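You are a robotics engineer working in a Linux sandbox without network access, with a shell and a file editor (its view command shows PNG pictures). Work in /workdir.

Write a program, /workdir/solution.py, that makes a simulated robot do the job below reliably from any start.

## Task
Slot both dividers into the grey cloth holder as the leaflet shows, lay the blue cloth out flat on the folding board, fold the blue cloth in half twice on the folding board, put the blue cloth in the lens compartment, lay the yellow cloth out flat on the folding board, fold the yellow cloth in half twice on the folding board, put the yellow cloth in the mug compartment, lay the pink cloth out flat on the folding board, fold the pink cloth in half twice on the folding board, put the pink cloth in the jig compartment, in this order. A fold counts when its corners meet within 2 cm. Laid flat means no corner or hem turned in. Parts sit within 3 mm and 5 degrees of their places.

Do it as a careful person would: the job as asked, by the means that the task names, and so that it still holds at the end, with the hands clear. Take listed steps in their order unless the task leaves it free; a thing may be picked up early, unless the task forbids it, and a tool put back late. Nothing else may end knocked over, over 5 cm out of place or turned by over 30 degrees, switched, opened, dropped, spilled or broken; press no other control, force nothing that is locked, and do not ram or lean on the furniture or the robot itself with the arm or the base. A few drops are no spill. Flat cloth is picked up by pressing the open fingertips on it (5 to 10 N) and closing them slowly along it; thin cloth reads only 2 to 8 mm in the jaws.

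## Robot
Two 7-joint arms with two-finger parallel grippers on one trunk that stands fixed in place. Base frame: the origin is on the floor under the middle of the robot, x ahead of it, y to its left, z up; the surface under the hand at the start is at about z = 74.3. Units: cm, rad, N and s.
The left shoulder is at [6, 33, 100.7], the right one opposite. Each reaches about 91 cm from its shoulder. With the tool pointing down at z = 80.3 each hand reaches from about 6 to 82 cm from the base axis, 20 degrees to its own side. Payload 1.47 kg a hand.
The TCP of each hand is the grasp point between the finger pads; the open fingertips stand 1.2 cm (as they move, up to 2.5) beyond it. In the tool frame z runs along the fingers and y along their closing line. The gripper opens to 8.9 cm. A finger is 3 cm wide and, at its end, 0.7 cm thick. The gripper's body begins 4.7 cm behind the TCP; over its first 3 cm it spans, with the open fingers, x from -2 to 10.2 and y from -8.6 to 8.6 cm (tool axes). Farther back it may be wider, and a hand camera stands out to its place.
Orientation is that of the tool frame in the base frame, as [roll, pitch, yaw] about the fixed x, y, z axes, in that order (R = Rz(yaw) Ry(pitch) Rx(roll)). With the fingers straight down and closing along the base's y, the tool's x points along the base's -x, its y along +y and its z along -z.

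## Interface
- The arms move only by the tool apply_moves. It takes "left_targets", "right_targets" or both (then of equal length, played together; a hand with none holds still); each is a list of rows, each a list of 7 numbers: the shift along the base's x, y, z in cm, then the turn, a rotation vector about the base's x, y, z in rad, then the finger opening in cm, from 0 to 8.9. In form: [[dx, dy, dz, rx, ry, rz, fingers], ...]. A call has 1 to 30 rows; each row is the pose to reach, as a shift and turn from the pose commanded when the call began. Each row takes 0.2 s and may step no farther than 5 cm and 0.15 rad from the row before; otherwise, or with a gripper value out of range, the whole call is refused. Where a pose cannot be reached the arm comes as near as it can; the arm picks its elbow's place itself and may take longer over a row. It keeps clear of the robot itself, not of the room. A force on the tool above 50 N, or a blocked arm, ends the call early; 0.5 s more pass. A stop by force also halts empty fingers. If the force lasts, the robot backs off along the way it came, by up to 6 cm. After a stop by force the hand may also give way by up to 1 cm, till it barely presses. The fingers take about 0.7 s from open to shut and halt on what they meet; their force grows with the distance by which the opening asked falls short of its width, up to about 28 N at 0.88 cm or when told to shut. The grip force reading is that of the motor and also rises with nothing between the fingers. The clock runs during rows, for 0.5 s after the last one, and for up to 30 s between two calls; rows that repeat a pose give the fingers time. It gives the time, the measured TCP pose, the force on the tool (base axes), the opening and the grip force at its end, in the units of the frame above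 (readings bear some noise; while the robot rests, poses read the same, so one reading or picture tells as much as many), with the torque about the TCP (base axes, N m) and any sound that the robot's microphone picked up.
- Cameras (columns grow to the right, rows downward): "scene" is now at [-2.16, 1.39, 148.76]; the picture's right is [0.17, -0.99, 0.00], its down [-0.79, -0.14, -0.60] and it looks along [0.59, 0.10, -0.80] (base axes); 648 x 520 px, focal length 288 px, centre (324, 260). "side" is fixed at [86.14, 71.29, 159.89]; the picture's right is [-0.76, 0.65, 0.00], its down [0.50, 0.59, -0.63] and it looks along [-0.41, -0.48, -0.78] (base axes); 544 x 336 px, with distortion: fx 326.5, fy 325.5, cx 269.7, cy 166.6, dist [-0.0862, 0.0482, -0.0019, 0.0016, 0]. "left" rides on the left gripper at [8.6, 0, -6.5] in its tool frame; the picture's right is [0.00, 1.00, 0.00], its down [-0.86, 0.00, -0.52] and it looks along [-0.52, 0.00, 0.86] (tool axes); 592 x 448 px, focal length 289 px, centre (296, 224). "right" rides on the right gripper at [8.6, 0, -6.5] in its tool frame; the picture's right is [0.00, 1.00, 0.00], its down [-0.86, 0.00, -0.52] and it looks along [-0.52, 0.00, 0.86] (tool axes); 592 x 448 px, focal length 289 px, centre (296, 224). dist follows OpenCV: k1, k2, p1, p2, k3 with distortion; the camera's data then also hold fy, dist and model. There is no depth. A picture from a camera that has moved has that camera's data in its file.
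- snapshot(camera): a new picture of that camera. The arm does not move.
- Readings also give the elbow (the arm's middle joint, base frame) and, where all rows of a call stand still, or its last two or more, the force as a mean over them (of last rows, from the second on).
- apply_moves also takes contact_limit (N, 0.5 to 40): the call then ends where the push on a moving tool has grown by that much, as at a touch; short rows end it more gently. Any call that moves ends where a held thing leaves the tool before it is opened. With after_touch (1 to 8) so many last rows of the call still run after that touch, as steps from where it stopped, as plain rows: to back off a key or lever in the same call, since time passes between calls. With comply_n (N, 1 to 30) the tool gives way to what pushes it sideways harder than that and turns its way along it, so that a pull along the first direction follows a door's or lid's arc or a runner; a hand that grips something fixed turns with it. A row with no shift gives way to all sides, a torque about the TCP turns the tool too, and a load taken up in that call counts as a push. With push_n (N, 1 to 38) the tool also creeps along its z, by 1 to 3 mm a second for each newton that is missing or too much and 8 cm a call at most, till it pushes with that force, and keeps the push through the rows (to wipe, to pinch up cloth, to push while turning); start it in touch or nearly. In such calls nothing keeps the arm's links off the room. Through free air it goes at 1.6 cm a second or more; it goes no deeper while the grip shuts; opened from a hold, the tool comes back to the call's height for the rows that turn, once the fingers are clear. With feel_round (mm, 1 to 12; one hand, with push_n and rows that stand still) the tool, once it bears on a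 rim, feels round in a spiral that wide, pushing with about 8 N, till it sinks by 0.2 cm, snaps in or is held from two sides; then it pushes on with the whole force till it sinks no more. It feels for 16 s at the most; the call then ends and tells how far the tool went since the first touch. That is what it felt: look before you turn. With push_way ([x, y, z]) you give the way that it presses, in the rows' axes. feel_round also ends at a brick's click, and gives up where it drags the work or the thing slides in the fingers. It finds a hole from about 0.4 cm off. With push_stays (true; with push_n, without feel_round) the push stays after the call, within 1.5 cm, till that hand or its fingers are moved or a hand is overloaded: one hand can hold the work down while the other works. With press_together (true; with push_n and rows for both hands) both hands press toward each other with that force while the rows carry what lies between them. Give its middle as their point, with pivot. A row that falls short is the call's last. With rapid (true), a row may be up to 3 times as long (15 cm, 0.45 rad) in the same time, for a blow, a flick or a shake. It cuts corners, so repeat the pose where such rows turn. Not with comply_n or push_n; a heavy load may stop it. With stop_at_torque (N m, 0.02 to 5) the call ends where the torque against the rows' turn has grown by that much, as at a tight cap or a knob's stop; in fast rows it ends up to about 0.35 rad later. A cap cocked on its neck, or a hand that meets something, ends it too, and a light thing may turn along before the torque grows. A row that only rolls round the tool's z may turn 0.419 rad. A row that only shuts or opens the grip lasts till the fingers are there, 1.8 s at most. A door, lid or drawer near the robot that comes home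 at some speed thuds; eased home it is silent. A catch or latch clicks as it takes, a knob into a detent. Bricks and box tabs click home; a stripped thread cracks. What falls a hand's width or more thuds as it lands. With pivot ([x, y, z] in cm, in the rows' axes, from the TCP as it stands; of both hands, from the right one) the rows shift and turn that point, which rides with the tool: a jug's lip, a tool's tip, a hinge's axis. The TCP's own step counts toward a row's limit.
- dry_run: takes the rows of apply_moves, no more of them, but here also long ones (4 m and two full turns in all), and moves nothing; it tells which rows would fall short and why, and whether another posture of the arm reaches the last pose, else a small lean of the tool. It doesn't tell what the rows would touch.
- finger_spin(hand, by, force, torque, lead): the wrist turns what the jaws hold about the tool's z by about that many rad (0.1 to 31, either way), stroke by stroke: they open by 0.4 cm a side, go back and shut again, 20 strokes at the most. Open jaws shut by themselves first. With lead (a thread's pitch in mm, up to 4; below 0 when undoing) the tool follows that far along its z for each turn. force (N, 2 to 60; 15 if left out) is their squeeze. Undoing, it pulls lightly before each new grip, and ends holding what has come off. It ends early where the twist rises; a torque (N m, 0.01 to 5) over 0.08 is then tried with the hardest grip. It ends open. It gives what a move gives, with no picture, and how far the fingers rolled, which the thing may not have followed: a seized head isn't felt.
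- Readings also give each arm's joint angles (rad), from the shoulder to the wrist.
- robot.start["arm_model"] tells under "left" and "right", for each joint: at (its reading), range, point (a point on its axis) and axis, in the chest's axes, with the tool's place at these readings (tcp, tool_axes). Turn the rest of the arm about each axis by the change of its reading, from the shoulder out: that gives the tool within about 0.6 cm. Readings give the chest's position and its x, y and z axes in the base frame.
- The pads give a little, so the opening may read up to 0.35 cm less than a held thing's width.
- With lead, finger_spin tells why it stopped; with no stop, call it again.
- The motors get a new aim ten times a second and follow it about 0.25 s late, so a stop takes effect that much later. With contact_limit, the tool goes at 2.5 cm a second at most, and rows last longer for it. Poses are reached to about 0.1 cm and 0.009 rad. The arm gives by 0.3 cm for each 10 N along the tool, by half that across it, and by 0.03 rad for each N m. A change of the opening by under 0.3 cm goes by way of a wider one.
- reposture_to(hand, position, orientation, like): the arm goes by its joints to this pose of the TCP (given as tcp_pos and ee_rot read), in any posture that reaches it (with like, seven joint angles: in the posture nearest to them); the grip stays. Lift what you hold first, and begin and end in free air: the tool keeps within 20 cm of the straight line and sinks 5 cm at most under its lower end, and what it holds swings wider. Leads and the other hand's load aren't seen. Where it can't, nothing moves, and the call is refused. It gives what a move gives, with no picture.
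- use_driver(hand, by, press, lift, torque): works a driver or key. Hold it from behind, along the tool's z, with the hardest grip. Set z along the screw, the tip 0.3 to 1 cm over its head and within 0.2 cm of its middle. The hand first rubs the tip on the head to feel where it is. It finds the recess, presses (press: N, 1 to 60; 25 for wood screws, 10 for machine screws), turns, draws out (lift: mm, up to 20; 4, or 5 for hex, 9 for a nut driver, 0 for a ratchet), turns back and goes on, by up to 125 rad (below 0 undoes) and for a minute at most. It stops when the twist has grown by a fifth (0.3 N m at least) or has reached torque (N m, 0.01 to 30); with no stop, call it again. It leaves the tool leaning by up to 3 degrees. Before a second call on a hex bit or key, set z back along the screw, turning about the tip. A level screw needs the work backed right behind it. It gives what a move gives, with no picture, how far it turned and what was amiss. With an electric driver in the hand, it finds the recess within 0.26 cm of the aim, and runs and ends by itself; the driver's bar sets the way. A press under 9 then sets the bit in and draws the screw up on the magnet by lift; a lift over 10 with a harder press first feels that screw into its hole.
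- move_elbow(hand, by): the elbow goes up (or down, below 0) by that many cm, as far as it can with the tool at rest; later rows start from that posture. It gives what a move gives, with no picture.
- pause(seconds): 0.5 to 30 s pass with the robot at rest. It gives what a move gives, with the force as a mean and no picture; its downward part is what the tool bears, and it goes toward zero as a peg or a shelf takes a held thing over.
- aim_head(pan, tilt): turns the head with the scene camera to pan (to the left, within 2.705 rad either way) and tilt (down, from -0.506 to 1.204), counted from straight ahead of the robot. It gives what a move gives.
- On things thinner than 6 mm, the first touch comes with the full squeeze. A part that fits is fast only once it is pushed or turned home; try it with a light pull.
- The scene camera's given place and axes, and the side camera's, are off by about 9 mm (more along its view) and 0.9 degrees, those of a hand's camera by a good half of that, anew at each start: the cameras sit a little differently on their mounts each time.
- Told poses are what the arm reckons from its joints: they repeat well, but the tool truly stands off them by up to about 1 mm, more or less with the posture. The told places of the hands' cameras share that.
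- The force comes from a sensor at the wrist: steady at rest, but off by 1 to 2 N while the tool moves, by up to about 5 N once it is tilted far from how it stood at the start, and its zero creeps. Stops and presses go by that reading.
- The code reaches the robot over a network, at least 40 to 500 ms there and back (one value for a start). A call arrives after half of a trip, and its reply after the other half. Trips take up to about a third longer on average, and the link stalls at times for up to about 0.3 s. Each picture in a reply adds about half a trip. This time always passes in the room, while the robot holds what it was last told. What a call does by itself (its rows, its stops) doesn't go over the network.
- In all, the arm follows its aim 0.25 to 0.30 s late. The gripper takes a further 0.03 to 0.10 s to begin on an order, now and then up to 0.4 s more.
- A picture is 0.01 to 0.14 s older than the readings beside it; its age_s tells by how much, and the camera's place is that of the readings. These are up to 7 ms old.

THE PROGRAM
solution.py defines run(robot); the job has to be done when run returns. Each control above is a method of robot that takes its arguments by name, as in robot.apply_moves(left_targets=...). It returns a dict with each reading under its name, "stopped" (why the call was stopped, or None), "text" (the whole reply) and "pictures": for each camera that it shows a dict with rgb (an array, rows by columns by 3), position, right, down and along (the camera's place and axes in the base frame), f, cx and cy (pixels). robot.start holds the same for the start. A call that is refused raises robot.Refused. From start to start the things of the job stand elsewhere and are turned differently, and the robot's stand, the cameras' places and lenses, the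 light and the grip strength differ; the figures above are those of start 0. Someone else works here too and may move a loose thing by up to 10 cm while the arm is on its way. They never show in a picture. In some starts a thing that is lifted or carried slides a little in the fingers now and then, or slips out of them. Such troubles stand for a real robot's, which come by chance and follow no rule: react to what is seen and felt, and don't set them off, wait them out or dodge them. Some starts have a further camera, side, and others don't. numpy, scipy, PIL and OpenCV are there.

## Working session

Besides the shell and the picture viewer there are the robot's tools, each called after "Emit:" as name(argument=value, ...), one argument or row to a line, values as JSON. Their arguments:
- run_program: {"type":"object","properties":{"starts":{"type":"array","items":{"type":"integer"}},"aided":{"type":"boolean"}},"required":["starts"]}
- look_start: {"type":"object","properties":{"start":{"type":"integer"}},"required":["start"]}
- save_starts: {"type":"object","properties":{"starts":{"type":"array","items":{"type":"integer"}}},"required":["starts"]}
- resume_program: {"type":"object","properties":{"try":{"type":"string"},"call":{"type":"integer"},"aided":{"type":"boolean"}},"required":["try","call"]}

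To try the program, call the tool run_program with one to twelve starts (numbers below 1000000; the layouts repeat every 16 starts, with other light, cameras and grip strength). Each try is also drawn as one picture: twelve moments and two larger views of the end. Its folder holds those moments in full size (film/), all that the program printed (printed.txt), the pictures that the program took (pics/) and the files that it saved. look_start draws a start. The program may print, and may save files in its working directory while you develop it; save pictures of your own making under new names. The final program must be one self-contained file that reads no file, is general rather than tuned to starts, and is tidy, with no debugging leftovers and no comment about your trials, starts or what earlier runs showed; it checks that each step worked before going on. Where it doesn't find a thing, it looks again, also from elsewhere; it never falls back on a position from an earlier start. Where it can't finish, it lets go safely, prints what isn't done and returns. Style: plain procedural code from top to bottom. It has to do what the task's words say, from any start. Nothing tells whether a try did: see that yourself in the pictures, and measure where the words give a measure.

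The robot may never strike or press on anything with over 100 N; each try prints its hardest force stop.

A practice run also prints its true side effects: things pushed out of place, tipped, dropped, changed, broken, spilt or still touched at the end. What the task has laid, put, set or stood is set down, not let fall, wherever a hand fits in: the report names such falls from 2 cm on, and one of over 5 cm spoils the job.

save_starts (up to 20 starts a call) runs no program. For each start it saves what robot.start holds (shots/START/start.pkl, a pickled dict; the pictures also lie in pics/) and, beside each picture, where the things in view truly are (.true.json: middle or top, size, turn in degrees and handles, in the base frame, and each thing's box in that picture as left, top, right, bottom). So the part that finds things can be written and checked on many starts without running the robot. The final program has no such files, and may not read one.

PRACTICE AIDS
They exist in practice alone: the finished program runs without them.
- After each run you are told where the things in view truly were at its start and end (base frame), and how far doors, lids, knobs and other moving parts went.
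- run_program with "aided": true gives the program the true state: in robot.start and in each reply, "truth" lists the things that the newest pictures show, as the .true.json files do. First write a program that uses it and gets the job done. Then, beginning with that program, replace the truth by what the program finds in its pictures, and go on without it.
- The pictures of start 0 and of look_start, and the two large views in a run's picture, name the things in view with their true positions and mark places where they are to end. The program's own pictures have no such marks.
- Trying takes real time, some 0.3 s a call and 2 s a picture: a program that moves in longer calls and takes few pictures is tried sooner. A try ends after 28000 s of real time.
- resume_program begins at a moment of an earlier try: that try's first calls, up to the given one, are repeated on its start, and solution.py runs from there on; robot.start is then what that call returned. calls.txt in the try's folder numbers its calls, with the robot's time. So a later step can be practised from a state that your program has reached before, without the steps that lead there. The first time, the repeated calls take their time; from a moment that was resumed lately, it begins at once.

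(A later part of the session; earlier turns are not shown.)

```bash
cd /workdir; cat src/45_outline.py src/50_cloth.py
```

```text
# ---------------------------------------------------------------- the shape of a cloth

def cross(a, b):
    return a[..., 0] * b[..., 1] - a[..., 1] * b[..., 0]


def area_of(outline):
    return cross(outline, np.roll(outline, -1, axis=0)).sum() / 2


def depth_in(outline, point):
    """How far a point lies inside an outline; below zero outside."""
    return cv2.pointPolygonTest(outline.astype(np.float32), (float(point[0]), float(point[1])), True)


def cloth_share(view, colour):
    """Per pixel, the part of it that is covered by something of the cloth's colour."""
    sure = colourfulness(view, colour) > (0.45 if colour == "yellow" else 0.25)
    sure = cv2.morphologyEx(sure.astype(np.uint8), cv2.MORPH_OPEN, np.ones((3, 3)))
    tint = cv2.GaussianBlur(view["rgb"].astype(np.float32), (0, 0), 0.6) @ np.float32(TINTS[colour])
    inner, outer = cv2.erode(sure, np.ones((5, 5))), 1 - cv2.dilate(sure, np.ones((7, 7)))
    high, low = (cv2.GaussianBlur(tint * part, (0, 0), 2.5) / (cv2.GaussianBlur(np.float32(part), (0, 0), 2.5) + 1e-4)
                 for part in (inner, outer))
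    share = np.clip((tint - low) / np.maximum(high - low, 12), 0, 1)
    return np.where(inner | outer, inner, share).astype(np.float32)


def evenly_spaced(outline):
    """The outline, smoothed, running anticlockwise, with a point every millimetre."""
    outline = gaussian_filter1d(outline[::int(np.sign(area_of(outline)))], 1.5, axis=0, mode="wrap")
    closed = np.vstack([outline, outline[:1]])
    run = np.append(0, np.cumsum(np.linalg.norm(np.diff(closed, axis=0), axis=1)))
    return np.transpose([np.interp(np.arange(0, run[-1], 0.1), run, c) for c in closed.T])


def cloth_outline(view, colour, z):
    """The outline of the cloth as if it lay at this height, or None. Labels and table legs are too slim for it."""
    share = cloth_share(view, colour)
    points = level_grid((5, -110), (110, 100), z, 2)
    covered = (resample(view, share, points)[0] > 0.5).astype(np.uint8)
    depth = cv2.distanceTransform(covered, cv2.DIST_L2, 5) / 2
    if depth.max() < 3.3:
        return None
    parts = cv2.connectedComponents(covered)[1]
    rough = points[(parts == parts.flat[depth.argmax()]) & (depth > 2.2), :2]
    fine = level_grid(rough.min(axis=0) - 8, rough.max(axis=0) + 8, z, 10)
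    outline = patches(resample(view, share, fine)[0] > 0.5, 0)[0]
    return evenly_spaced(fine[outline[:, 1], outline[:, 0], :2])


def fitted_line(points):
    """A point on the best line through these points, its direction along them, and their scatter."""
    middle = points.mean(axis=0)
    way = np.linalg.svd(points - middle, full_matrices=False)[2][0]
    way *= np.sign((points[-1] - points[0]) @ way)
    return middle, way, np.std(cross(points - middle, way))


def stretch_of(outline, first, last):
    return outline.take(range(first, last if last > first else last + len(outline)), axis=0, mode="wrap")


def corners_of(outline):
    """The outline's corners in turn. Their flaw is 0 if sharp and square, and about 1 if doubtful."""
    before, after = outline - np.roll(outline, 25, axis=0), np.roll(outline, -25, axis=0) - outline
    bend = gaussian_filter1d(np.arctan2(cross(before, after), (before * after).sum(axis=1)), 2, mode="wrap")
    found = []
    for i in np.flatnonzero((bend > 0.5) & (bend == maximum_filter1d(bend, 51, mode="wrap"))):
        a, into, rough_a = fitted_line(stretch_of(outline, i - 55, i - 10))
        b, out, rough_b = fitted_line(stretch_of(outline, i + 10, i + 55))
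        place = a + into * cross(b - a, out) / max(cross(into, out), 0.3)
        blunt = np.linalg.norm(stretch_of(outline, i - 15, i + 15) - place, axis=1).min()
        askew = np.arctan2(cross(into, out), into @ out) - np.pi / 2
        flaw = np.linalg.norm([askew / 0.6, blunt / 1.2, rough_a / 0.35, rough_b / 0.35])
        found.append({"index": i, "place": place if blunt < 0.7 else outline[i], "flaw": min(flaw, 1.5)})
    return found


def edges_of(outline):
    """The long stretches between two corners, with a flaw that is low for a whole edge of the cloth."""
    found = []
    for first, last in itertools.permutations(corners_of(outline), 2):
        chord = last["place"] - first["place"]
        between = stretch_of(outline, first["index"], last["index"])
        bulge = np.abs(cross(between - first["place"], unit(chord))).max()
        spare = np.linalg.norm(chord) - CLOTH
        misfit = spare / 1.5 if spare > 0 else min(-spare / 5, 0.7 - spare / 15)
        if HANDS_APART + 3 < np.linalg.norm(chord) and bulge < 6:
            found.append({"ends": (first["place"], last["place"]), "span": np.linalg.norm(chord),
                          "length": min(max(len(between) / 10, CLOTH + spare), CLOTH + spare + 2, CLOTH),
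                          "flaw": np.linalg.norm([first["flaw"], last["flaw"], bulge / 3, misfit])})
    return found


def quadrangle(outline):
    """The four-sided figure that fits an outline: its corners, anticlockwise."""
    box = cv2.boxPoints(cv2.minAreaRect(outline.astype(np.float32)))
    ends = sorted(np.linalg.norm(outline - corner, axis=1).argmin() for corner in box)
    sides = [stretch_of(outline, first, last) for first, last in zip(ends, np.roll(ends, -1))]
    found = []
    for before, after in zip(sides[-1:] + sides[:-1], sides):
        (a, into, _), (b, out, _) = fitted_line(before[-70:][:62]), fitted_line(after[:70][-62:])
        found.append(a + into * cross(b - a, out) / max(cross(into, out), 0.3))
    return np.array(found)


def side_lengths(figure):
    return np.linalg.norm(np.roll(figure, -1, axis=0) - figure, axis=1)


def fills(outline, sides, slack):
    """True if the outline is that of a rectangle with these two sides, or one that is shorter by up to the slack."""
    figure = quadrangle(outline)
    missing = max(-depth_in(outline, corner) for corner in figure)
    spare = np.sort(side_lengths(figure)) - np.repeat(sorted(sides), 2)
    return (area_of(outline) > np.prod(np.subtract(sides, 0.58 * slack)) and missing < slack / 2
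            and -slack < spare.min() and spare.max() < slack / 2)


def lies_flat(outline, leeway=0.0):
    """True if the outline is that of the whole cloth, with no corner or hem turned in."""
    box = cv2.boxPoints(cv2.minAreaRect(outline.astype(np.float32)))
    diagonals = [unit(corner - box.mean(axis=0)) for corner in box]
    tips = np.array([outline[(outline @ way).argmax()] for way in diagonals])
    blunt = max(np.ptp(cross(outline[(tip - outline) @ way < 1], way)) for tip, way in zip(tips, diagonals))
    return (area_of(outline) > (0.925 - 0.02 * leeway) * CLOTH ** 2 and blunt < 3.4 + 0.6 * leeway
            and side_lengths(tips).min() > CLOTH - 2.1 - 0.7 * leeway)


# ---------------------------------------------------------------- finding and gripping cloth

V = {"shake": 0, "lift": 0.25, "crease": 0, "pin": 1, "d2": 2.5}  #D


def on_board(job, xy):
    """Board coordinates of a point or of points."""
    return (np.asarray(xy)[..., :2] - job["board"][:2]) @ np.column_stack(
        [heading(job["board"][3]), heading(job["board"][3] + np.pi / 2)])


def board_point(job, x, y):
    return from_frame(job["board"], [x, y, 0])[:2]


def holder_gap(job, xy):
    """How far a point lies outside the holder."""
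    return np.abs(into_frame(job["holder"], [*xy[:2], 0])[:2]).max() - HOLDER / 2


def ground(job, xy):
    """The height of the board or the table at a point."""
    return job["board"][2] if np.abs(on_board(job, xy)).max() < BOARD / 2 + 1 else job["table"]


def nearer_hand(job, xy):
    """The hand on whose side of the board a point lies; on the board, the one that reaches it better."""
    aside = on_board(job, xy)[1]
    if abs(aside) > BOARD / 2:
        return "left" if aside > 0 else "right"
    return min(HANDS, key=lambda h: abs(np.linalg.norm(xy[:2] - job["shoulder"][h][:2]) - 47))


def seen_whole(view, outline, z):
    """True if neither the picture's border nor the open fingers cut the outline."""
    pixels = project(view, np.column_stack([outline, np.full(len(outline), z)]))
    aside, low = ((pixels - [view["cx"], view["cy"]]) / view["f"]).T
    return in_picture(view, pixels, 4).all() and not np.any((low > 0.13) & (np.abs(aside) > 0.3))


def find_cloth(job, colour, place=None, height=46.0, above=0.2):
    """The cloth's outline, from a close look at where it should be, or else wherever it is."""
    z = job["board"][2] + above

    def finder(view):
        return cloth_outline(view, colour, z)

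    for _ in range(5):
        if place is None:
            park(job)
            outline = head_search(job, finder)
            if outline is None:
                outline = hand_search(job, finder, from_frame(job["board"], SEARCH_PLACES))
            if outline is None:
                break
        else:
            hand = nearer_hand(job, place)
            park(job, [OTHER[hand]])
            view = look_at(job, hand, [*place, z], height)
            untwist(job, hand)
            outline = finder(view)
            if outline is not None and seen_whole(view, outline, z):
                others = (cloth_outline(view, other, z) for other in LABELS if other != colour)
                job["others"] = [other for other in others if other is not None]
                return outline
            height = min(height + 6, 58)
        place = None if outline is None else (outline.min(axis=0) + outline.max(axis=0)) / 2
    raise Unfinished("it is not to be seen")


def still_there(job, hand, colour, outline):
    """True if the cloth round the waiting hand lies as the outline says."""
    view = look(job, hand)
    q = job["pose"][hand]
    middle = q[:2] + heading(q[3])
    points = level_grid(middle - 6, middle + 6, job["board"][2] + 0.4, 1)
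    share, seen = resample(view, cloth_share(view, colour), points)
    seen &= project(view, points)[..., 1] < view["cy"] + 0.1 * view["f"]
    depths = np.array([depth_in(outline, point) for point in points[seen]])
    return np.sum(((share[seen] > 0.5) != (depths > 0)) & (np.abs(depths) > 1.0)) < 5


def leaning_along(job, hand, q):
    """The pose, leaning as far as the arm needs, but so that both fingertips stay at one height."""
    way = heading(q[3]) * np.sign(np.cos(q[3] - azimuth(job, hand, q)))
    leant = [changed(q, lean=q[4:6] + lean * way) for lean in np.arange(0, 0.3, 0.03)]
    return next((p for p in leant if stretch(job, hand, p) < ARM_LENGTH - 1.2), None)


def reaching(job, hand, q):
    leant = leaning_along(job, hand, q)
    return within_reach(job, hand, q) if leant is None else leant


def work_fingers(job, hand, openings, drift, force):
    """Go through these openings while pressing down; the hand shifts by the drift for each cm that they grow."""
    rows = [[*(w - job["opening"][hand]) * np.append(drift, 0), 0, 0, 0, w] for w in openings]
    send(job, {hand: rows}, push_n=force, push_way=DOWN)


def holds_cloth(job, hands):
    return all(0.02 < job["reply"][h + "_opening"] < 2.2 for h in hands)


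def hover(job, grips):
    """Bring the open hands over their grips."""
    return move(job, {h: reaching(job, h, changed(q, by=(0, 0, 10))) for h, q in grips.items()}, hold=1)


def pinch(job, hand, grip, drift):
    """Press the open fingers on the cloth and shut them. True if they then hold some."""
    above = 4.5 if holder_gap(job, grip) > 2 else 8
    if not move(job, {hand: changed(reaching(job, hand, grip), by=(0, 0, above))}):
        return False
    touch_down(job, hand, grip[2] - 1.0, step=0.4)
    work_fingers(job, hand, [grip[6]] * 3 + list(np.arange(grip[6] - 0.5, -0.1, -0.5)), drift, 5.5)
    return holds_cloth(job, [hand])


def holding_pose(job, hand, xy, z, yaw, lean):
    """The shut pose whose lowest point is at this height."""
    q = reaching(job, hand, pose(xy, z, yaw, lean))
    return changed(q, by=(0, 0, np.abs(tool_axes(q)[2, :2]) @ (FINGER / 2, 0.7)))


def let_cloth_go(job, hands, opening=4.5):
    """Open the fingers just clear of what is under them and take the hands up."""
    rise(job, hands, job["board"][2] + 0.8)
    move(job, {h: changed(commanded(job, h), opening=max(opening, job["opening"][h])) for h in hands}, hold=3)
    clear_cloth(job, hands)


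def clear_cloth(job, hands):
    rise(job, hands, job["board"][2] + 5, step=1.5)
    rise(job, hands, job["board"][2] + 11)


def slide(job, ways):
    """Press the fingertips on the cloth at their first poses and slide it along through the others."""
    ways = {h: [reaching(job, h, q) for q in way] for h, way in ways.items()}
    park(job, [h for h in HANDS if h not in ways])
    if hover(job, {h: way[0] for h, way in ways.items()}) and move(
            job, {h: changed(way[0], by=(0, 0, 2.5)) for h, way in ways.items()}):
        for hand, way in ways.items():
            touch_down(job, hand, way[0][2] - 1.8, force=4, step=0.4)
        ways = {h: [changed(q, z=job["pose"][h][2]) for q in way[:1] * 3 + way] for h, way in ways.items()}
        move(job, ways, step=1.0, turn=0.1, hold=1, push_n=6, push_way=DOWN)
    clear_cloth(job, ways)


def shove(job, point, along, goal, turn):
    """Slide and turn the cloth under one hand, with its open fingertips one behind the other along a direction."""
    hand = nearer_hand(job, goal)
    yaw = wrapped(along + np.pi / 2, azimuth(job, hand, goal) - turn / 2, np.pi)
    first = pose(point, job["board"][2], yaw, opening=8.5)
    slide(job, {hand: [first, changed(first, xy=goal, yaw=yaw + turn)]})


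def room_on(job, outline, direction):
    """How far one can go from the middle of the cloth while staying well on it and on the board."""
    middle = middle_of(outline)
    return next(r for r in np.arange(0, BOARD, 0.5) if depth_in(outline, middle + r * direction) < 2.5
                or np.abs(on_board(job, middle + r * direction)).max() > BOARD / 2 - 1.5)


def swivel(job, outline, turn):
    """Turn the cloth and bring it to the middle of the board, under both hands if there is room for them."""
    farthest = ((outline - middle_of(outline)) @ heading(job["board"][3] - turn)).max()
    centre, parts = board_point(job, min(CLOTH / 2 - farthest, 0), 0), int(abs(turn) / 1.9) + 1
    turn /= parts
    for _ in range(parts):
        middle = middle_of(outline)
        yaws = job["board"][3] - turn / 2 + (0.95 - abs(turn) / 2) * np.linspace(-1, 1, 7)
        yaw = max(yaws, key=lambda a: sum(room_on(job, outline, outer_side(h, a)) for h in HANDS))
        room = {h: min(room_on(job, outline, outer_side(h, yaw)), 12) for h in HANDS}
        if sum(room.values()) < HANDS_APART + 2:
            shove(job, middle, yaw + np.pi / 2, centre, turn)
        else:
            slide(job, {h: [pose(middle + t * (centre - middle) + room[h] * outer_side(h, yaw + t * turn),
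                                 job["board"][2], yaw + t * turn) for t in np.linspace(0, 1, 13)] for h in HANDS})
        outline = centre + (outline - middle) @ np.array([heading(turn), heading(turn + np.pi / 2)])


# ---------------------------------------------------------------- laying a cloth out

def grab(job, hand, outline, point):
    """Pinch a crumpled cloth just inside a corner of its outline. True if it is held."""
    around = outline[np.linalg.norm(outline - point, axis=1) < 7].mean(axis=0)
    inward = bearing(0.8 * around + 0.2 * middle_of(outline) - point)
    xy = point + 3.6 * heading(inward)
    grip = pose(xy, ground(job, xy), wrapped(inward + np.pi / 2, azimuth(job, hand, xy), np.pi), opening=4.0)
    park(job, [OTHER[hand]])
    if hover(job, {hand: grip}) and pinch(job, hand, grip, (0, 0)):
        mark(job, DBG["colour"], "pinched")  #D
        return True
    let_cloth_go(job, [hand])
    return False


def drag(job, hand, way, turn):
    """Pull the held cloth along points (x, y, height) of the board, turning the hand, and smooth the pinch out."""
    yaws = job["pose"][hand][3] + turn * np.minimum(np.linspace(0, 1.5, len(way)), 1)
    points = from_frame(job["board"], way)
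    if move(job, {hand: [reaching(job, hand, pose(p, p[2], yaw)) for p, yaw in zip(points, yaws)]}, step=2.2):
        closing = outer_side(hand, yaws[-1])
        touch_down(job, hand, job["table"] - 0.3)
        work_fingers(job, hand, [0.7] * 3 + list(np.arange(0.7, 5, 0.35)) + [4.5],
                     closing * np.sign(closing @ (points[-1] - points[-2])[:2]) / 2, 5)
    let_cloth_go(job, [hand])


def apart_from_others(job, point):
    """How far a point is from the other cloths, including what may be hidden of them."""
    return min((-depth_in(cv2.convexHull(o.astype(np.float32)), point) for o in job["others"]), default=99.0)


def leading_point(job, outline, towards, attempt):
    """A point of the outline by which to pull the cloth that way: a corner if there is one, away from other cloths."""
    middle = middle_of(outline)
    choice = [(c["place"], c["flaw"]) for c in corners_of(outline)] + [(point, 1.7) for point in outline[::25]]
    costs = [flaw - 2.5 * unit(point - middle) @ unit(towards) + max(9 - apart_from_others(job, point), 0) / 2
             for point, flaw in choice]
    return choice[np.argsort(costs)[attempt // 2 % 3]][0]


def fetch_cloth(job, outline, attempt):
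    """Drag a cloth from the table on to the board, which also pulls it open."""
    middle = middle_of(outline)
    hand = nearer_hand(job, middle)
    side = SIDE[hand]
    point = leading_point(job, outline, heading(job["board"][3] - side * 2.0), attempt)
    if grab(job, hand, outline, point):
        x, y = on_board(job, job["pose"][hand])
        way = [(x, y - side, 1.2), (min(x, 6), min(y * side - 3, 18) * side, 1.2), (7, 10 * side, 1.2),
               (7, 4 * side, 1.2), (-1, -4 * side, 1.2), (-7.5, -10.5 * side, 1.1)]
        drag(job, hand, way, wrapped(job["board"][3] - side * 2.36 - bearing(point - middle)))


def pull_open(job, outline, attempt):
    """Draw a corner of a bunched cloth out as far as the board allows, having made room for that."""
    middle = middle_of(outline)
    point = leading_point(job, outline, heading(2.4 * attempt), 0)
    way = on_board(job, point) - on_board(job, middle)
    end = 12 * way / np.abs(way).max()
    shift = board_point(job, *-0.45 * end) - middle
    shove(job, middle, bearing(point - middle), middle + shift, 0)
    hand = nearer_hand(job, job["board"])
    if grab(job, hand, outline + shift, point + shift):
        start = on_board(job, job["pose"][hand])
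        drag(job, hand, [(*start, 2), (*(start + end) / 2, 3), (*end, 1.2)], 0)


def wall_gap(job, xy):
    """How far a point is from the holder's walls and from the dividers that are in it."""
    local = np.abs(into_frame(job["holder"], [*xy[:2], 0])[:2])
    return max(holder_gap(job, xy), min(*local[:job["slotted"]], *HOLDER / 2 - local))


def shake_out(job, outline, height):
    """Lift a folded cloth by its top layer, so that it falls open, and lay it on the board towards the robot."""
    middle = middle_of(outline)
    choice = [middle + share * (point - middle) for point in outline[::40] for share in (0, 0.3, 0.6)]
    xy = max(choice, key=lambda p: min(wall_gap(job, p), 6) + min(depth_in(outline, p), 2.5) + 0.01 * on_board(job, p)[0]
             - 0.01 * abs(on_board(job, p)[1] - on_board(job, middle)[1]))
    hand = nearer_hand(job, xy)
    yaw = max(job["holder"][3] + np.array([0, np.pi / 2]),
              key=lambda a: min(wall_gap(job, xy + 3 * outer_side(h, a)) for h in HANDS))
    grip = pose(xy, ground(job, xy), wrapped(yaw, azimuth(job, hand, xy), np.pi), opening=4.5)
    park(job, [OTHER[hand]])
    if hover(job, {hand: grip}) and pinch(job, hand, grip, (0, 0)):
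        x, y = on_board(job, xy)
        top = [(x - 2, y, height * 0.7), (x - 8, y, height)] if height < HANG else [(x, y, height + 5), (10, 0, height + 5), (10, 0, height - 3)]
        drag(job, hand, top + [(-13, 0, 1.5)], 0)
    else:
        let_cloth_go(job, [hand])


def hem_grips(job, ends):
    """Both hands' grips at the ends of a hem, and how far apart they are once shut.

    The fingers close along the hem, or aslant as far as it takes to keep the hands apart."""
    span, inward = np.linalg.norm(ends[1] - ends[0]), bearing(ends[1] - ends[0]) + np.pi / 2
    along = np.clip((span - HANDS_APART) / 2, INSET, BITE)
    across = np.sqrt(BITE ** 2 + INSET ** 2 - along ** 2)
    slant = np.pi / 2 * (BITE - along) / (BITE - INSET)
    grips = {}
    for hand, corner in zip(("right", "left"), ends):
        yaw = wrapped(inward + np.pi, job["board"][3]) + SIDE[hand] * slant
        xy = corner + across * heading(inward) + along * heading(inward + SIDE[hand] * np.pi / 2)
        grips[hand] = pose(xy + 2 * outer_side(hand, yaw), ground(job, xy), yaw, opening=4.0)
    return grips, span - 2 * along


def outer_side(hand, yaw):
    """The direction from the inner finger to the outer one, of a hand that holds a hem."""
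    return heading(yaw + SIDE[hand] * np.pi / 2)


def take_hem(job, colour, outline, grips):
    """Pinch the cloth with each hand, the inner finger staying put. Unless both hold it, it is let go."""
    if not (hover(job, grips) and all(still_there(job, h, colour, outline) for h in HANDS)):
        return False
    for hand, grip in grips.items():
        for _ in range(2):
            if pinch(job, hand, grip, outer_side(hand, grip[3]) / 2):
                break
            rise(job, [hand], grip[2] + 5.5)
    if holds_cloth(job, HANDS):
        mark(job, colour, "pinched")  #D
        return True
    let_cloth_go(job, HANDS)
    return False


def draw_out(job, apart, course, lean=0.0):
    """Lift the hem that the hands hold, set it square across the board and take it along a course of (x, height)."""
    outward = np.mean([job["pose"][h][3] for h in HANDS])
    rising = min(job["pose"][h][2] for h in HANDS) < job["board"][2] + 10
    ways = {}
    for hand in HANDS:
        q = job["pose"][hand]
        points = from_frame(job["board"], [(x, SIDE[hand] * apart / 2, z) for x, z in course])
        way = [changed(q, by=-6 * heading(outward), z=job["board"][2] + 12)] if rising else []
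        way += [pose(p, p[2], q[3] + job["board"][3] - outward, lean * heading(job["board"][3])) for p in points]
        ways[hand] = [reaching(job, hand, p) for p in way]
    if not move(job, ways, step=2.2):
        move(job, {h: ways[h][-1:] for h in HANDS}, step=2.2)


def shake(job):
    """Swing the cloth that hangs from both hands to and fro, so that its creases fall open."""
    rows = [[*x * heading(job["board"][3]), 0, 0, 0, 0, 0] for x in (3, 6, 0, -6, 0, 6, 0, -6, 0, 4, 0, -2, 0, 0, 0, 0)]
    mark(job, DBG["colour"], "hang")  #D
    send(job, {h: rows for h in HANDS}, rapid=True)
    mark(job, DBG["colour"], "shaken")  #D


def pull_pleat(job, hand, first):
    """Open the fingers on the cloth, the inner one staying put, and ease off so that it doesn't snap back."""
    openings = [first] * 3 + list(np.arange(first, 4.65, 0.35)) + [4.6, 4.2]
    work_fingers(job, hand, openings, outer_side(hand, job["pose"][hand][3]) / 2, 3)


def steer_hem(job, middle, yaw, apart, course):
    """Take the held hem near its place, by stages of (slack, distance before the place, height, step)."""
    for slack, back, height, step in course:
        places = {h: middle + (apart - slack) / 2 * outer_side(h, yaw) - back * heading(yaw) for h in HANDS}
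        yaws = {h: job["pose"][h][3] + yaw - np.mean([job["pose"][g][3] for g in HANDS]) for h in HANDS}
        move(job, {h: holding_pose(job, h, places[h], job["board"][2] + height, yaws[h], -0.03 * outer_side(h, yaws[h]))
                   for h in HANDS}, step=step)
        mark(job, DBG["colour"], "steer %.1f %.1f" % (slack, back))  #D


def lay_hem(job, middle, yaw, apart, height):
    """Set the pinches down with their flaps trailing outward. In turn one hand pins the cloth, the other flattens it."""
    steer_hem(job, middle, yaw, apart, [(0, 0.3, height + 1.4, 0.9), (1.6, 0, height + 0.5, 0.4), (0, 0, height + 0.35, 0.4)])
    mark(job, DBG["colour"], "held")  #D
    for hand in HANDS:
        touch_down(job, hand, job["table"] - 0.3)
    for first, hand in itertools.product((0.7, 2.4), HANDS):
        set_fingers(job, [OTHER[hand]], job["opening"][OTHER[hand]], 3, push_n=9, push_way=DOWN, push_stays=True)
        if job["opening"][hand] > first:
            lifted = changed(job["pose"][hand], by=(0, 0, 1.6))
            closer = changed(lifted, by=(first - lifted[6]) / 2 * outer_side(hand, lifted[3]), opening=first)
            move(job, {hand: [lifted, lifted, closer, closer, changed(closer, by=(0, 0, -1.3))]}, step=0.8)
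            touch_down(job, hand, job["table"] - 0.3, force=2)
        pull_pleat(job, hand, first)
        mark(job, DBG["colour"], "pull %s %d" % (hand, first))  #D
    mark(job, DBG["colour"], "open"); snap(job, HANDS, "open")  #D
    clear_cloth(job, HANDS)


def spread(job, apart):
    """Shake the held cloth out, wipe its lower end up over the table's edge and draw it out flat over the board."""
    front, end = job["front"], CLOTH / 2 - 3
    room = min(np.linalg.norm(board_point(job, front, 0) - job["shoulder"][h][:2]) - 12.5 for h in HANDS)
    behind = front - np.clip(room, 0, 5)
    draw_out(job, apart, [(-8, HANG + 5)])
    if V["shake"]:
        shake(job)
    draw_out(job, apart, [(behind, HANG + 4), (behind, HANG), (behind + 2, HANG - 8)], -0.2)
    mark(job, DBG["colour"], "behind"); snap(job, ["scene"], "hang")  #D
    draw_out(job, apart, [(front + 7, HANG - 8), (front + 13, HANG - 6), (end - 5, 6), (end - 1.5, 2.5)])
    lay_hem(job, board_point(job, end, 0), job["board"][3], apart, 0)


def turn_to_far_side(job, edge):
    """The turn of the cloth that would make this edge its far one."""
    return wrapped(job["board"][3] + np.pi / 2 - bearing(edge["ends"][1] - edge["ends"][0]))


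def in_both_hands_reach(job, edge):
    corners = on_board(job, edge["ends"])
    return (abs(turn_to_far_side(job, edge)) < 0.75 and np.abs(corners[:, 0]).max() < BOARD / 2 + 1
            and min(apart_from_others(job, corner) for corner in edge["ends"]) > 2
            and min(holder_gap(job, corner) for corner in edge["ends"]) > 3)


def lay_out(job, colour, place):
    """Work on the cloth till it lies flat and square on the board. Its outline then."""
    spreads, turns, near_misses = 0, 0, 0
    for attempt in range(40):
        outline = find_cloth(job, colour, place)
        place, middle, flat = job["board"][:2], middle_of(outline), lies_flat(outline, np.clip(near_misses / 6 - 0.3, 0, 1))
        near_misses += lies_flat(outline, 1)
        favour = 3 if flat else 0.3 * turns if turns else (0.2, 0.1, -1)[min(spreads, 2)]
        edge = min(edges_of(outline), default=None,
                   key=lambda e: e["flaw"] + 0.05 * abs(turn_to_far_side(job, e)) - favour * in_both_hands_reach(job, e))
        if holder_gap(job, middle) <= 2:
            mark(job, colour, "unfold")  #D
            shake_out(job, outline, HANG + 3)
        elif np.abs(on_board(job, middle)).max() > BOARD / 2:
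            mark(job, colour, "fetch")  #D
            fetch_cloth(job, outline, attempt)
        elif edge is None or turns > 2:
            mark(job, colour, "pull")  #D
            pull_open(job, outline, attempt)
            turns = 0
        elif not in_both_hands_reach(job, edge) or flat and np.abs(on_board(job, outline)).max() > BOARD / 2:
            mark(job, colour, "turn%.1f" % turn_to_far_side(job, edge))  #D
            swivel(job, outline, turn_to_far_side(job, edge))
            spreads, turns = 0, turns + 1
        elif flat:
            mark(job, colour, "end")  #D
            return outline
        else:
            variants(job, colour, attempt); mark(job, colour, "spread")  #D
            grips, apart = hem_grips(job, edge["ends"])
            if take_hem(job, colour, outline, grips):
                spread(job, apart + edge["length"] - edge["span"] - 0.4)
            spreads, turns = spreads + 1, 0
    raise Unfinished("it would not lie flat")
```

```bash
cd /workdir; cat src/60_fold.py src/99_run.py
```

```text
# ---------------------------------------------------------------- folding and stowing

def edge_towards(figure, direction):
    """The figure's corners, beginning with the two of the side that faces a direction."""
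    middles = (figure + np.roll(figure, -1, axis=0)) / 2 - figure.mean(axis=0)
    return np.roll(figure, -np.argmax([unit(middle) @ heading(direction) for middle in middles]), axis=0)


def corner_in_view(job, hand, colour, guess, outward):
    """The tip of the corner that points that way near a place, or else the middle of the board."""
    view = look(job, hand)
    points = level_grid(guess - 7, guess + 7, job["board"][2] + 0.4, 10)
    covered = cv2.medianBlur(resample(view, cloth_share(view, colour), points)[0], 3) > 0.5
    found = points[covered, :2]
    return found[(found @ heading(outward)).argmax()] if len(found) else job["board"][:2]


def lower_hem(job, colour):
    """The middle and yaw of the hem that lies ahead of the hands, or None if it is curled or askew."""
    forward = job["board"][3]
    left, right = (corner_in_view(job, h, colour, board_point(job, 7, SIDE[h] * CLOTH / 2), forward + SIDE[h] * np.pi / 4)
                   for h in HANDS)
    V.update(seen_left=rnd(left - job["board"][:2]), seen_right=rnd(right - job["board"][:2])); mark(job, colour, "servo" if job["pose"]["left"][2] > 79 else "servo2")  #D
    slack, yaw = max(CLOTH - np.linalg.norm(left - right), 0), wrapped(bearing(left - right) - np.pi / 2, forward)
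    x, y = on_board(job, (left + right) / 2)
    y -= 0.7 * np.clip(y, -slack / 2, slack / 2)        # a wave in the hem is on the side that falls short
    return (board_point(job, x, y), yaw) if slack < 2.6 and abs(yaw - forward) < 0.14 else None


def press_crease(job, outline):
    """Press the strip's fold flat, from its middle to its ends."""
    a, b = edge_towards(quadrangle(outline), job["board"][3] + np.pi)[:2]
    hand, yaw = nearer_hand(job, job["board"]), bearing(b - a) + np.pi / 2
    for y in (4.7, -4.7, -8.2, 8.2):
        place = (a + b) / 2 + y * unit(b - a) + 0.8 * heading(yaw)
        move(job, {hand: reaching(job, hand, pose(place, job["board"][2] + 3, yaw, opening=7))})
        touch_down(job, hand, job["table"] - 1, force=5, step=0.45)
        rise(job, [hand], job["board"][2] + 3, step=1.5)
    clear_cloth(job, [hand])


def fold_once(job, colour, outline, attempt):
    """Lift the flat cloth by its far corners, lay its lower half down and bring those corners back on to its end.

    Gives the outline of the strip, or None if the fold did not come out well."""
    apart = CLOTH - 2 * BITE - 0.4
    grips, _ = hem_grips(job, edge_towards(quadrangle(outline), job["board"][3])[:2])
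    if not take_hem(job, colour, outline, grips):
        return None
    draw_out(job, apart, [(4, HANG + 4), (15, HANG + 4), (15, HANG - 1), (7, HANG - 5.5), (-8, 7), (-5, 10.5), (-2, 10), (1, 6)])
    hem = lower_hem(job, colour)
    if hem is None or not holds_cloth(job, HANDS):
        spread(job, apart)
        swivel(job, find_cloth(job, colour, job["board"][:2]), np.pi / (1 + attempt % 2))      # curling corners are better held
        return None
    steer_hem(job, *hem, apart, [(0, INSET + 1.5, 2.8, 1.5), (0, INSET + 0.3, 1.4 + V["lift"], 0.7)])
    middle, yaw = lower_hem(job, colour) or hem
    lay_hem(job, middle - INSET * heading(yaw), yaw, apart, V["lift"])
    outline = find_cloth(job, colour, job["board"][:2], 38, 0.4)
    if V["crease"] and fills(outline, (CLOTH, CLOTH / 2), 3.2):  #D
        mark(job, colour, "loose"); press_crease(job, outline); outline = find_cloth(job, colour, job["board"][:2], 38, 0.4)  #D
    V["fig"] = rnd(on_board(job, quadrangle(outline))); mark(job, colour, "end")  #D
    if fills(outline, (CLOTH, CLOTH / 2), 3.2):
        return outline
    shake_out(job, outline, 11)
    return None


def rolled(hold, xy, z, roll, opening=0.0):
    """The pose with the lower fingertip at a place and the fingers pointing forward by the roll.

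    A hold tells which way is forward, to which side the camera stands out and how far the wrist leans to the left."""
    forward, side, pitch = hold
    turn = Rotation.from_euler("xyz", [-pitch, -roll, forward]).as_matrix()
    middle = np.append(xy, z) + turn @ [np.sign(roll) * opening / 2, 0, -drawn_back(opening)]
    return pose_of(middle, turn @ tool_axes(pose(xy, z, side * np.pi / 2)), forward + side * np.pi / 2, opening)


def scoop(job, hand, point, hold, depth, thickness):
    """Grip the cloth flat where it hangs over the table's edge: one finger lifts it from below, the other shuts on it.

    True if what the fingers then hold is within a range of thickness."""
    corner = FINGER / 2 * np.sin(hold[2])
    under = min(job["front"] - on_board(job, point)[0] - 0.3 - corner * np.sin(SCOOP_ROLL), 0.6 * depth)
    room = np.clip(point[0] - PLATFORM - 3, 0, 1)
    low = -min(under - 0.05, 1.45 + room) / np.tan(SCOOP_ROLL) - room
    course = [(7, 6, 7.6), (-0.4, 3, 7.6), (-0.9, 1.2, 7.6), (-0.4, -room - corner, 7.6), (under - 0.05, low, 7.6),
              (under, 0.6, 7.6), (depth - 0.4, 0.9, 7.6), (depth, 1.0, 0), (depth - 0.2, 1.4, 2.4)]
    way = [rolled(hold, point + x * heading(hold[0]), job["table"] + corner + z, SCOOP_ROLL, opening)
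           for x, z, opening in course]

    def take(*steps, **options):
        return move(job, {hand: [way[i] for i in steps]}, **options)

    park(job, [OTHER[hand]])
    if take(0, 1):
        under_cloth = take(2, 3, 4, step=0.5, contact_limit=8) or job["pose"][hand][2] < way[3][2] + 0.3
        for _ in range(3 * (under_cloth and take(5, 6, step=0.5, contact_limit=8))):
            take(7, step=0.4, hold=2)
            snap(job, [hand], "scoop"); mark(job, DBG["colour"], "pinched")  #D
            if job["reply"][hand + "_opening"] < thickness[0]:
                break
            if job["reply"][hand + "_opening"] < thickness[1]:
                return True
            take(8, step=0.3, hold=2)       # a hem that stands on edge props the fingers apart
        take(*(6, 2, 1) if under_cloth else (2, 1), step=0.5)
    take(0)
    return False


def grip_at_edge(job, hand, colour, outline, aside, share, hold, layers):
    """Turn the cloth's right side to the robot, slide it out over the table's edge and grip it at a share of its length.

    Gives the cloth's corners, with the two that droop reckoned from the far ones, and the depth of the grip, or None."""
    a, b, c, d = edge_towards(quadrangle(outline), job["board"][3] - np.pi / 2)
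    left, right = np.linalg.norm(a - d), np.linalg.norm(b - c)
    lengthwise, misses = layers == 2, 0
    inside = 12.0 if lengthwise else 7.2
    for _ in range(10):
        depth = (V["d2"] if layers == 2 else SCOOP_DEPTH[layers]) + 0.6 * (misses > 0)
        thickness = 0.135 + (0.06 - 0.008 * misses) * layers, 0.28 + 0.075 * layers + 0.2 * misses
        goal = board_point(job, job["front"] - 0.3 - 0.6 * depth + inside, aside)
        outward = bearing(a + b - c - d) if lengthwise else bearing(c - d) - np.pi / 2
        turn = wrapped(job["board"][3] + np.pi - outward)
        point = (a + b) / 2 + ((share - 0.5) * (b - a) @ heading(outward) - inside) * heading(outward)
        log("@edge", rnd(turn), rnd(goal - point), rnd(on_board(job, [a, b, c, d]), 1))  #D
        if abs(turn) > 0.05 * layers or np.any(np.abs(on_board(job, goal) - on_board(job, point)) > (0.35, 1.5)):
            shove(job, point, outward + (not lengthwise) * np.pi / 2, goal, turn)
        elif V.update(fig=rnd(on_board(job, [a, b, c, d])), misses=misses) or mark(job, colour, "ready"): pass  #D
        elif scoop(job, hand, a + share * (b - a), hold, depth, thickness):
            return a, b, c, d, depth
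        else:
            misses += 1
        outline = find_cloth(job, colour, goal + (left / 2 - inside) * heading(job["board"][3]), 42, 0.2 * layers)
        mark(job, colour, "shoved")  #D
        a, b, c, d = edge_towards(quadrangle(outline), job["board"][3] + np.pi)
        if max(abs(np.linalg.norm(a - d) - left), abs(np.linalg.norm(b - c) - right)) > 3.5:
            break
        a, b = d + left * unit(a - d), c + right * unit(b - c)
    return None


def carry(job, hand, way, step, hold=0):
    """Move the hand with the cloth in it. If that is lost on the way, the hand opens and goes up."""
    move(job, {hand: way}, step=step, hold=hold)
    if holds_cloth(job, [hand]):
        return True
    let_cloth_go(job, [hand])
    return False


def slip_out(job, hand, goal, hold, z, roll, travel):
    """Raise the upper finger and draw the lower one out from under the edge."""
    back = -np.sign(roll) * heading(hold[0])
    mark(job, DBG["colour"], "held"); snap(job, [hand], "held")  #D
    move(job, {hand: rolled(hold, goal, z, roll, 2.4)}, step=0.3, hold=2)
    move(job, {hand: [rolled(hold, goal + travel * back, z + 0.3, roll * 0.7, 2.4),
                      rolled(hold, goal + (travel + 0.4) * back, z + 5, roll * 0.5, 2.4)]}, step=0.8)
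    mark(job, DBG["colour"], "out")  #D


def pin_and_open(job, hand, goal, hold, floor):
    """Hold the cloth down with the upper finger and take the lower one away, so that it drags no layer along."""
    move(job, {hand: rolled(hold, goal, floor + 0.9, 0.26)}, step=0.5)
    touch_down(job, hand, floor - 0.3)
    mark(job, DBG["colour"], "held"); snap(job, [hand], "held")  #D
    z, ahead = job["pose"][hand][2], heading(hold[0])
    way = [rolled(hold, goal + (0.2 - w) * ahead, z - 0.3 * w / (w + 0.7), 0.3 / (w + 0.7), w) for w in (0.5, 0.5, 0.5, 1.2, 1.9, 2.6)]
    move(job, {hand: way}, step=0.2, hold=2)
    mark(job, DBG["colour"], "pinned"); snap(job, [hand], "held")  #D
    move(job, {hand: [changed(way[-1], by=(0, 0, 1)), changed(way[-1], by=(*-0.8 * ahead, 5))]}, step=0.8)
    mark(job, DBG["colour"], "out")  #D


def pat(job, hand, point, outward):
    """Press the edge of a cloth down with the shut fingers, coming from inside so that it can't turn in."""
    yaw = job["pose"][hand][3]
    course = [(4.5, 7), (4.5, 3.4), (2.2, 2.4), (1.5, 1.5)]
    move(job, {hand: [holding_pose(job, hand, point - x * heading(outward), job["board"][2] + z, yaw, (0, 0))
                      for x, z in course]}, step=1.5)
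    touch_down(job, hand, job["board"][2], step=0.4)
    mark(job, DBG["colour"], "pat")  #D
    clear_cloth(job, [hand])


def midline(job):
    """Where the robot's middle lies across the board."""
    return on_board(job, np.mean(list(job["shoulder"].values()), axis=0))[1]


def fold_again(job, colour, outline):
    """Take one end of the strip at the table's edge and lay it on the other end. The outline then, or None."""
    forward, ahead = job["board"][3], heading(job["board"][3])
    aside = np.clip(midline(job) + 8, -8, 8)
    hold = forward, -1, np.clip((midline(job) - aside - 2) / 60, 0, 0.6)
    share, low, roll = 0.55, 1.8 + FINGER / 2 * np.sin(hold[2]), -0.4
    grip = grip_at_edge(job, "left", colour, outline, aside, share, hold, 2)
    if grip is None:
        return None
    a, b, c, d, depth = grip
    point = a + share * (b - a)
    start = point + depth * ahead
    goal = c + (point - b) - (depth + FLAP + 1.5 * (point - b) @ ahead) * ahead
    arc = [rolled(hold, start + (goal - start) * (t / 2 + (1 - np.cos(np.pi * t)) / 4),
                  job["board"][2] + low - 0.9 * (1 - t) + 8.3 * np.sin(np.pi * t), SCOOP_ROLL + t * (roll - SCOOP_ROLL))
           for t in np.linspace(0, 1, 13)[1:]]
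    if not carry(job, "left", arc, 1.6):
        return None
    slip_out(job, "left", goal, hold, job["board"][2] + low, roll, depth + 0.5)
    pat(job, "left", c + 1.7 * unit(d - c), forward)
    outline = find_cloth(job, colour, (c + d) / 2 - CLOTH / 4 * ahead, 30, 0.8)
    V["fig"] = rnd(on_board(job, quadrangle(outline))); mark(job, colour, "end")  #D
    return outline if fills(outline, (CLOTH / 2 + 0.5, CLOTH / 2 + 0.5), 2.8) else None


def stow(job, colour, outline):
    """Take the folded cloth by its hems, tip it up, and tip it down again in its compartment. True if it lies there."""
    forward, centre = job["board"][3], from_frame(job["holder"], LABELS[colour])[:2]
    floor = job["board"][2] + HOLDER_FLOOR
    aside = min(max(midline(job) - 3, -8), midline(job) + 8) if midline(job) < 12 else midline(job) - 7
    hold, share, low, roll = (forward, 1, 0), 0.78, 1.25, 0.42
    grip = grip_at_edge(job, "right", colour, outline, aside, share, hold, 4)
    if grip is None:
        return False
    a, b, _, _, depth = grip
    point, hang, angles = a + share * (b - a), CLOTH / 2 - 0.3 - depth, np.linspace(0, np.pi / 2, 6)
    up = [rolled(hold, point + (depth + 0.9 * hang * (1 - np.cos(t))) * heading(forward),
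                 floor + 1 + hang * np.sin(t), SCOOP_ROLL - 0.15 * t) for t in angles[1:]]
    cramped = np.linalg.norm(centre - job["shoulder"]["right"][:2]) < 50 or centre[0] < PLATFORM + 30
    hold = wrapped(job["holder"][3], forward, np.pi / 2) - cramped * np.pi / 2, 1, 0
    ahead, left = heading(hold[0]), heading(hold[0] + np.pi / 2)
    goal = centre + (depth - 5.3) * ahead - 2.8 * left
    down = [rolled(hold, goal + 0.9 * hang * (1 - np.cos(t)) * ahead, floor + low + (hang + 1 - low) * np.sin(t),
                   roll - 0.15 * t) for t in angles[::-1]]
    down = [within_reach(job, "right", q) for q in [changed(down[0], by=(*-3 * ahead, z)) for z in (9, 2.5)] + down]
    if not (carry(job, "right", up + [changed(up[-1], by=(0, 0, 9))], 1.6) and carry(job, "right", down[:1], 2.5, 2)
            and not mark(job, colour, "up")  #D
            and carry(job, "right", down[1:], 1.2)):
        return False
    if V["pin"]:
        pin_and_open(job, "right", goal, hold, floor)
    else:
        slip_out(job, "right", goal, hold, floor + low, roll, depth - 0.3)
    pat(job, "right", centre - 6.2 * ahead - 4.6 * left, hold[0] + np.pi)
    outline = find_cloth(job, colour, centre, 30, 0.8)
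    V["fig"] = rnd(on_board(job, quadrangle(outline))); mark(job, colour, "end")  #D
    return np.linalg.norm(middle_of(outline) - centre) < 2.5 and 0.2 < area_of(outline) / CLOTH ** 2 < 0.33


# ---------------------------------------------------------------- the job

def put_away(job, colour):
    """Lay a cloth out, fold it twice and stow it. After a step that did not come out well, begin it anew."""
    place = None
    for attempt in range(8):
        DBG["round"] = attempt; variants(job, colour, attempt); stage("L", colour)  #D
        outline = lay_out(job, colour, place)
        place = job["board"][:2]
        stage("F1", colour)  #D
        outline = fold_once(job, colour, outline, attempt)
        stage("F2", colour)  #D
        if outline is not None:
            outline = fold_again(job, colour, outline)
        stage("S", colour)  #D
        if outline is not None and stow(job, colour, outline):
            return
    raise Unfinished("its folds would not come out well")


def let_all_go(job):
    """Set down whatever a hand still holds, open the fingers and take the hands up."""
    for hand in HANDS:
        if job["opening"][hand] == 0 and job["reply"][hand + "_opening"] > 0.02:
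            touch_down(job, hand, WORK_LEVEL + 1.5, step=0.5)
        set_fingers(job, [hand], min(job["reply"][hand + "_opening"] + 2, WIDE), 3)
        rise(job, [hand], WORK_LEVEL + 20, step=2)


def run(robot):
    job = connect(robot)
    steps = [(f"slot the {colour} divider", slot_divider, colour) for colour in SLOTS]
    steps += [(f"lay out, fold and stow the {colour} cloth", put_away, colour) for colour in LABELS]
    try:
        survey(job)
        while steps:
            _, step, colour = steps[0]
            step(job, colour)
            steps.pop(0)
        park(job)
    except (Unfinished, robot.Refused) as trouble:
        log("@FAIL", trouble)  #D
        let_all_go(job)
        print(f"Stopped, as {trouble}. Not done: " + "; ".join(text for text, _, _ in steps))
```

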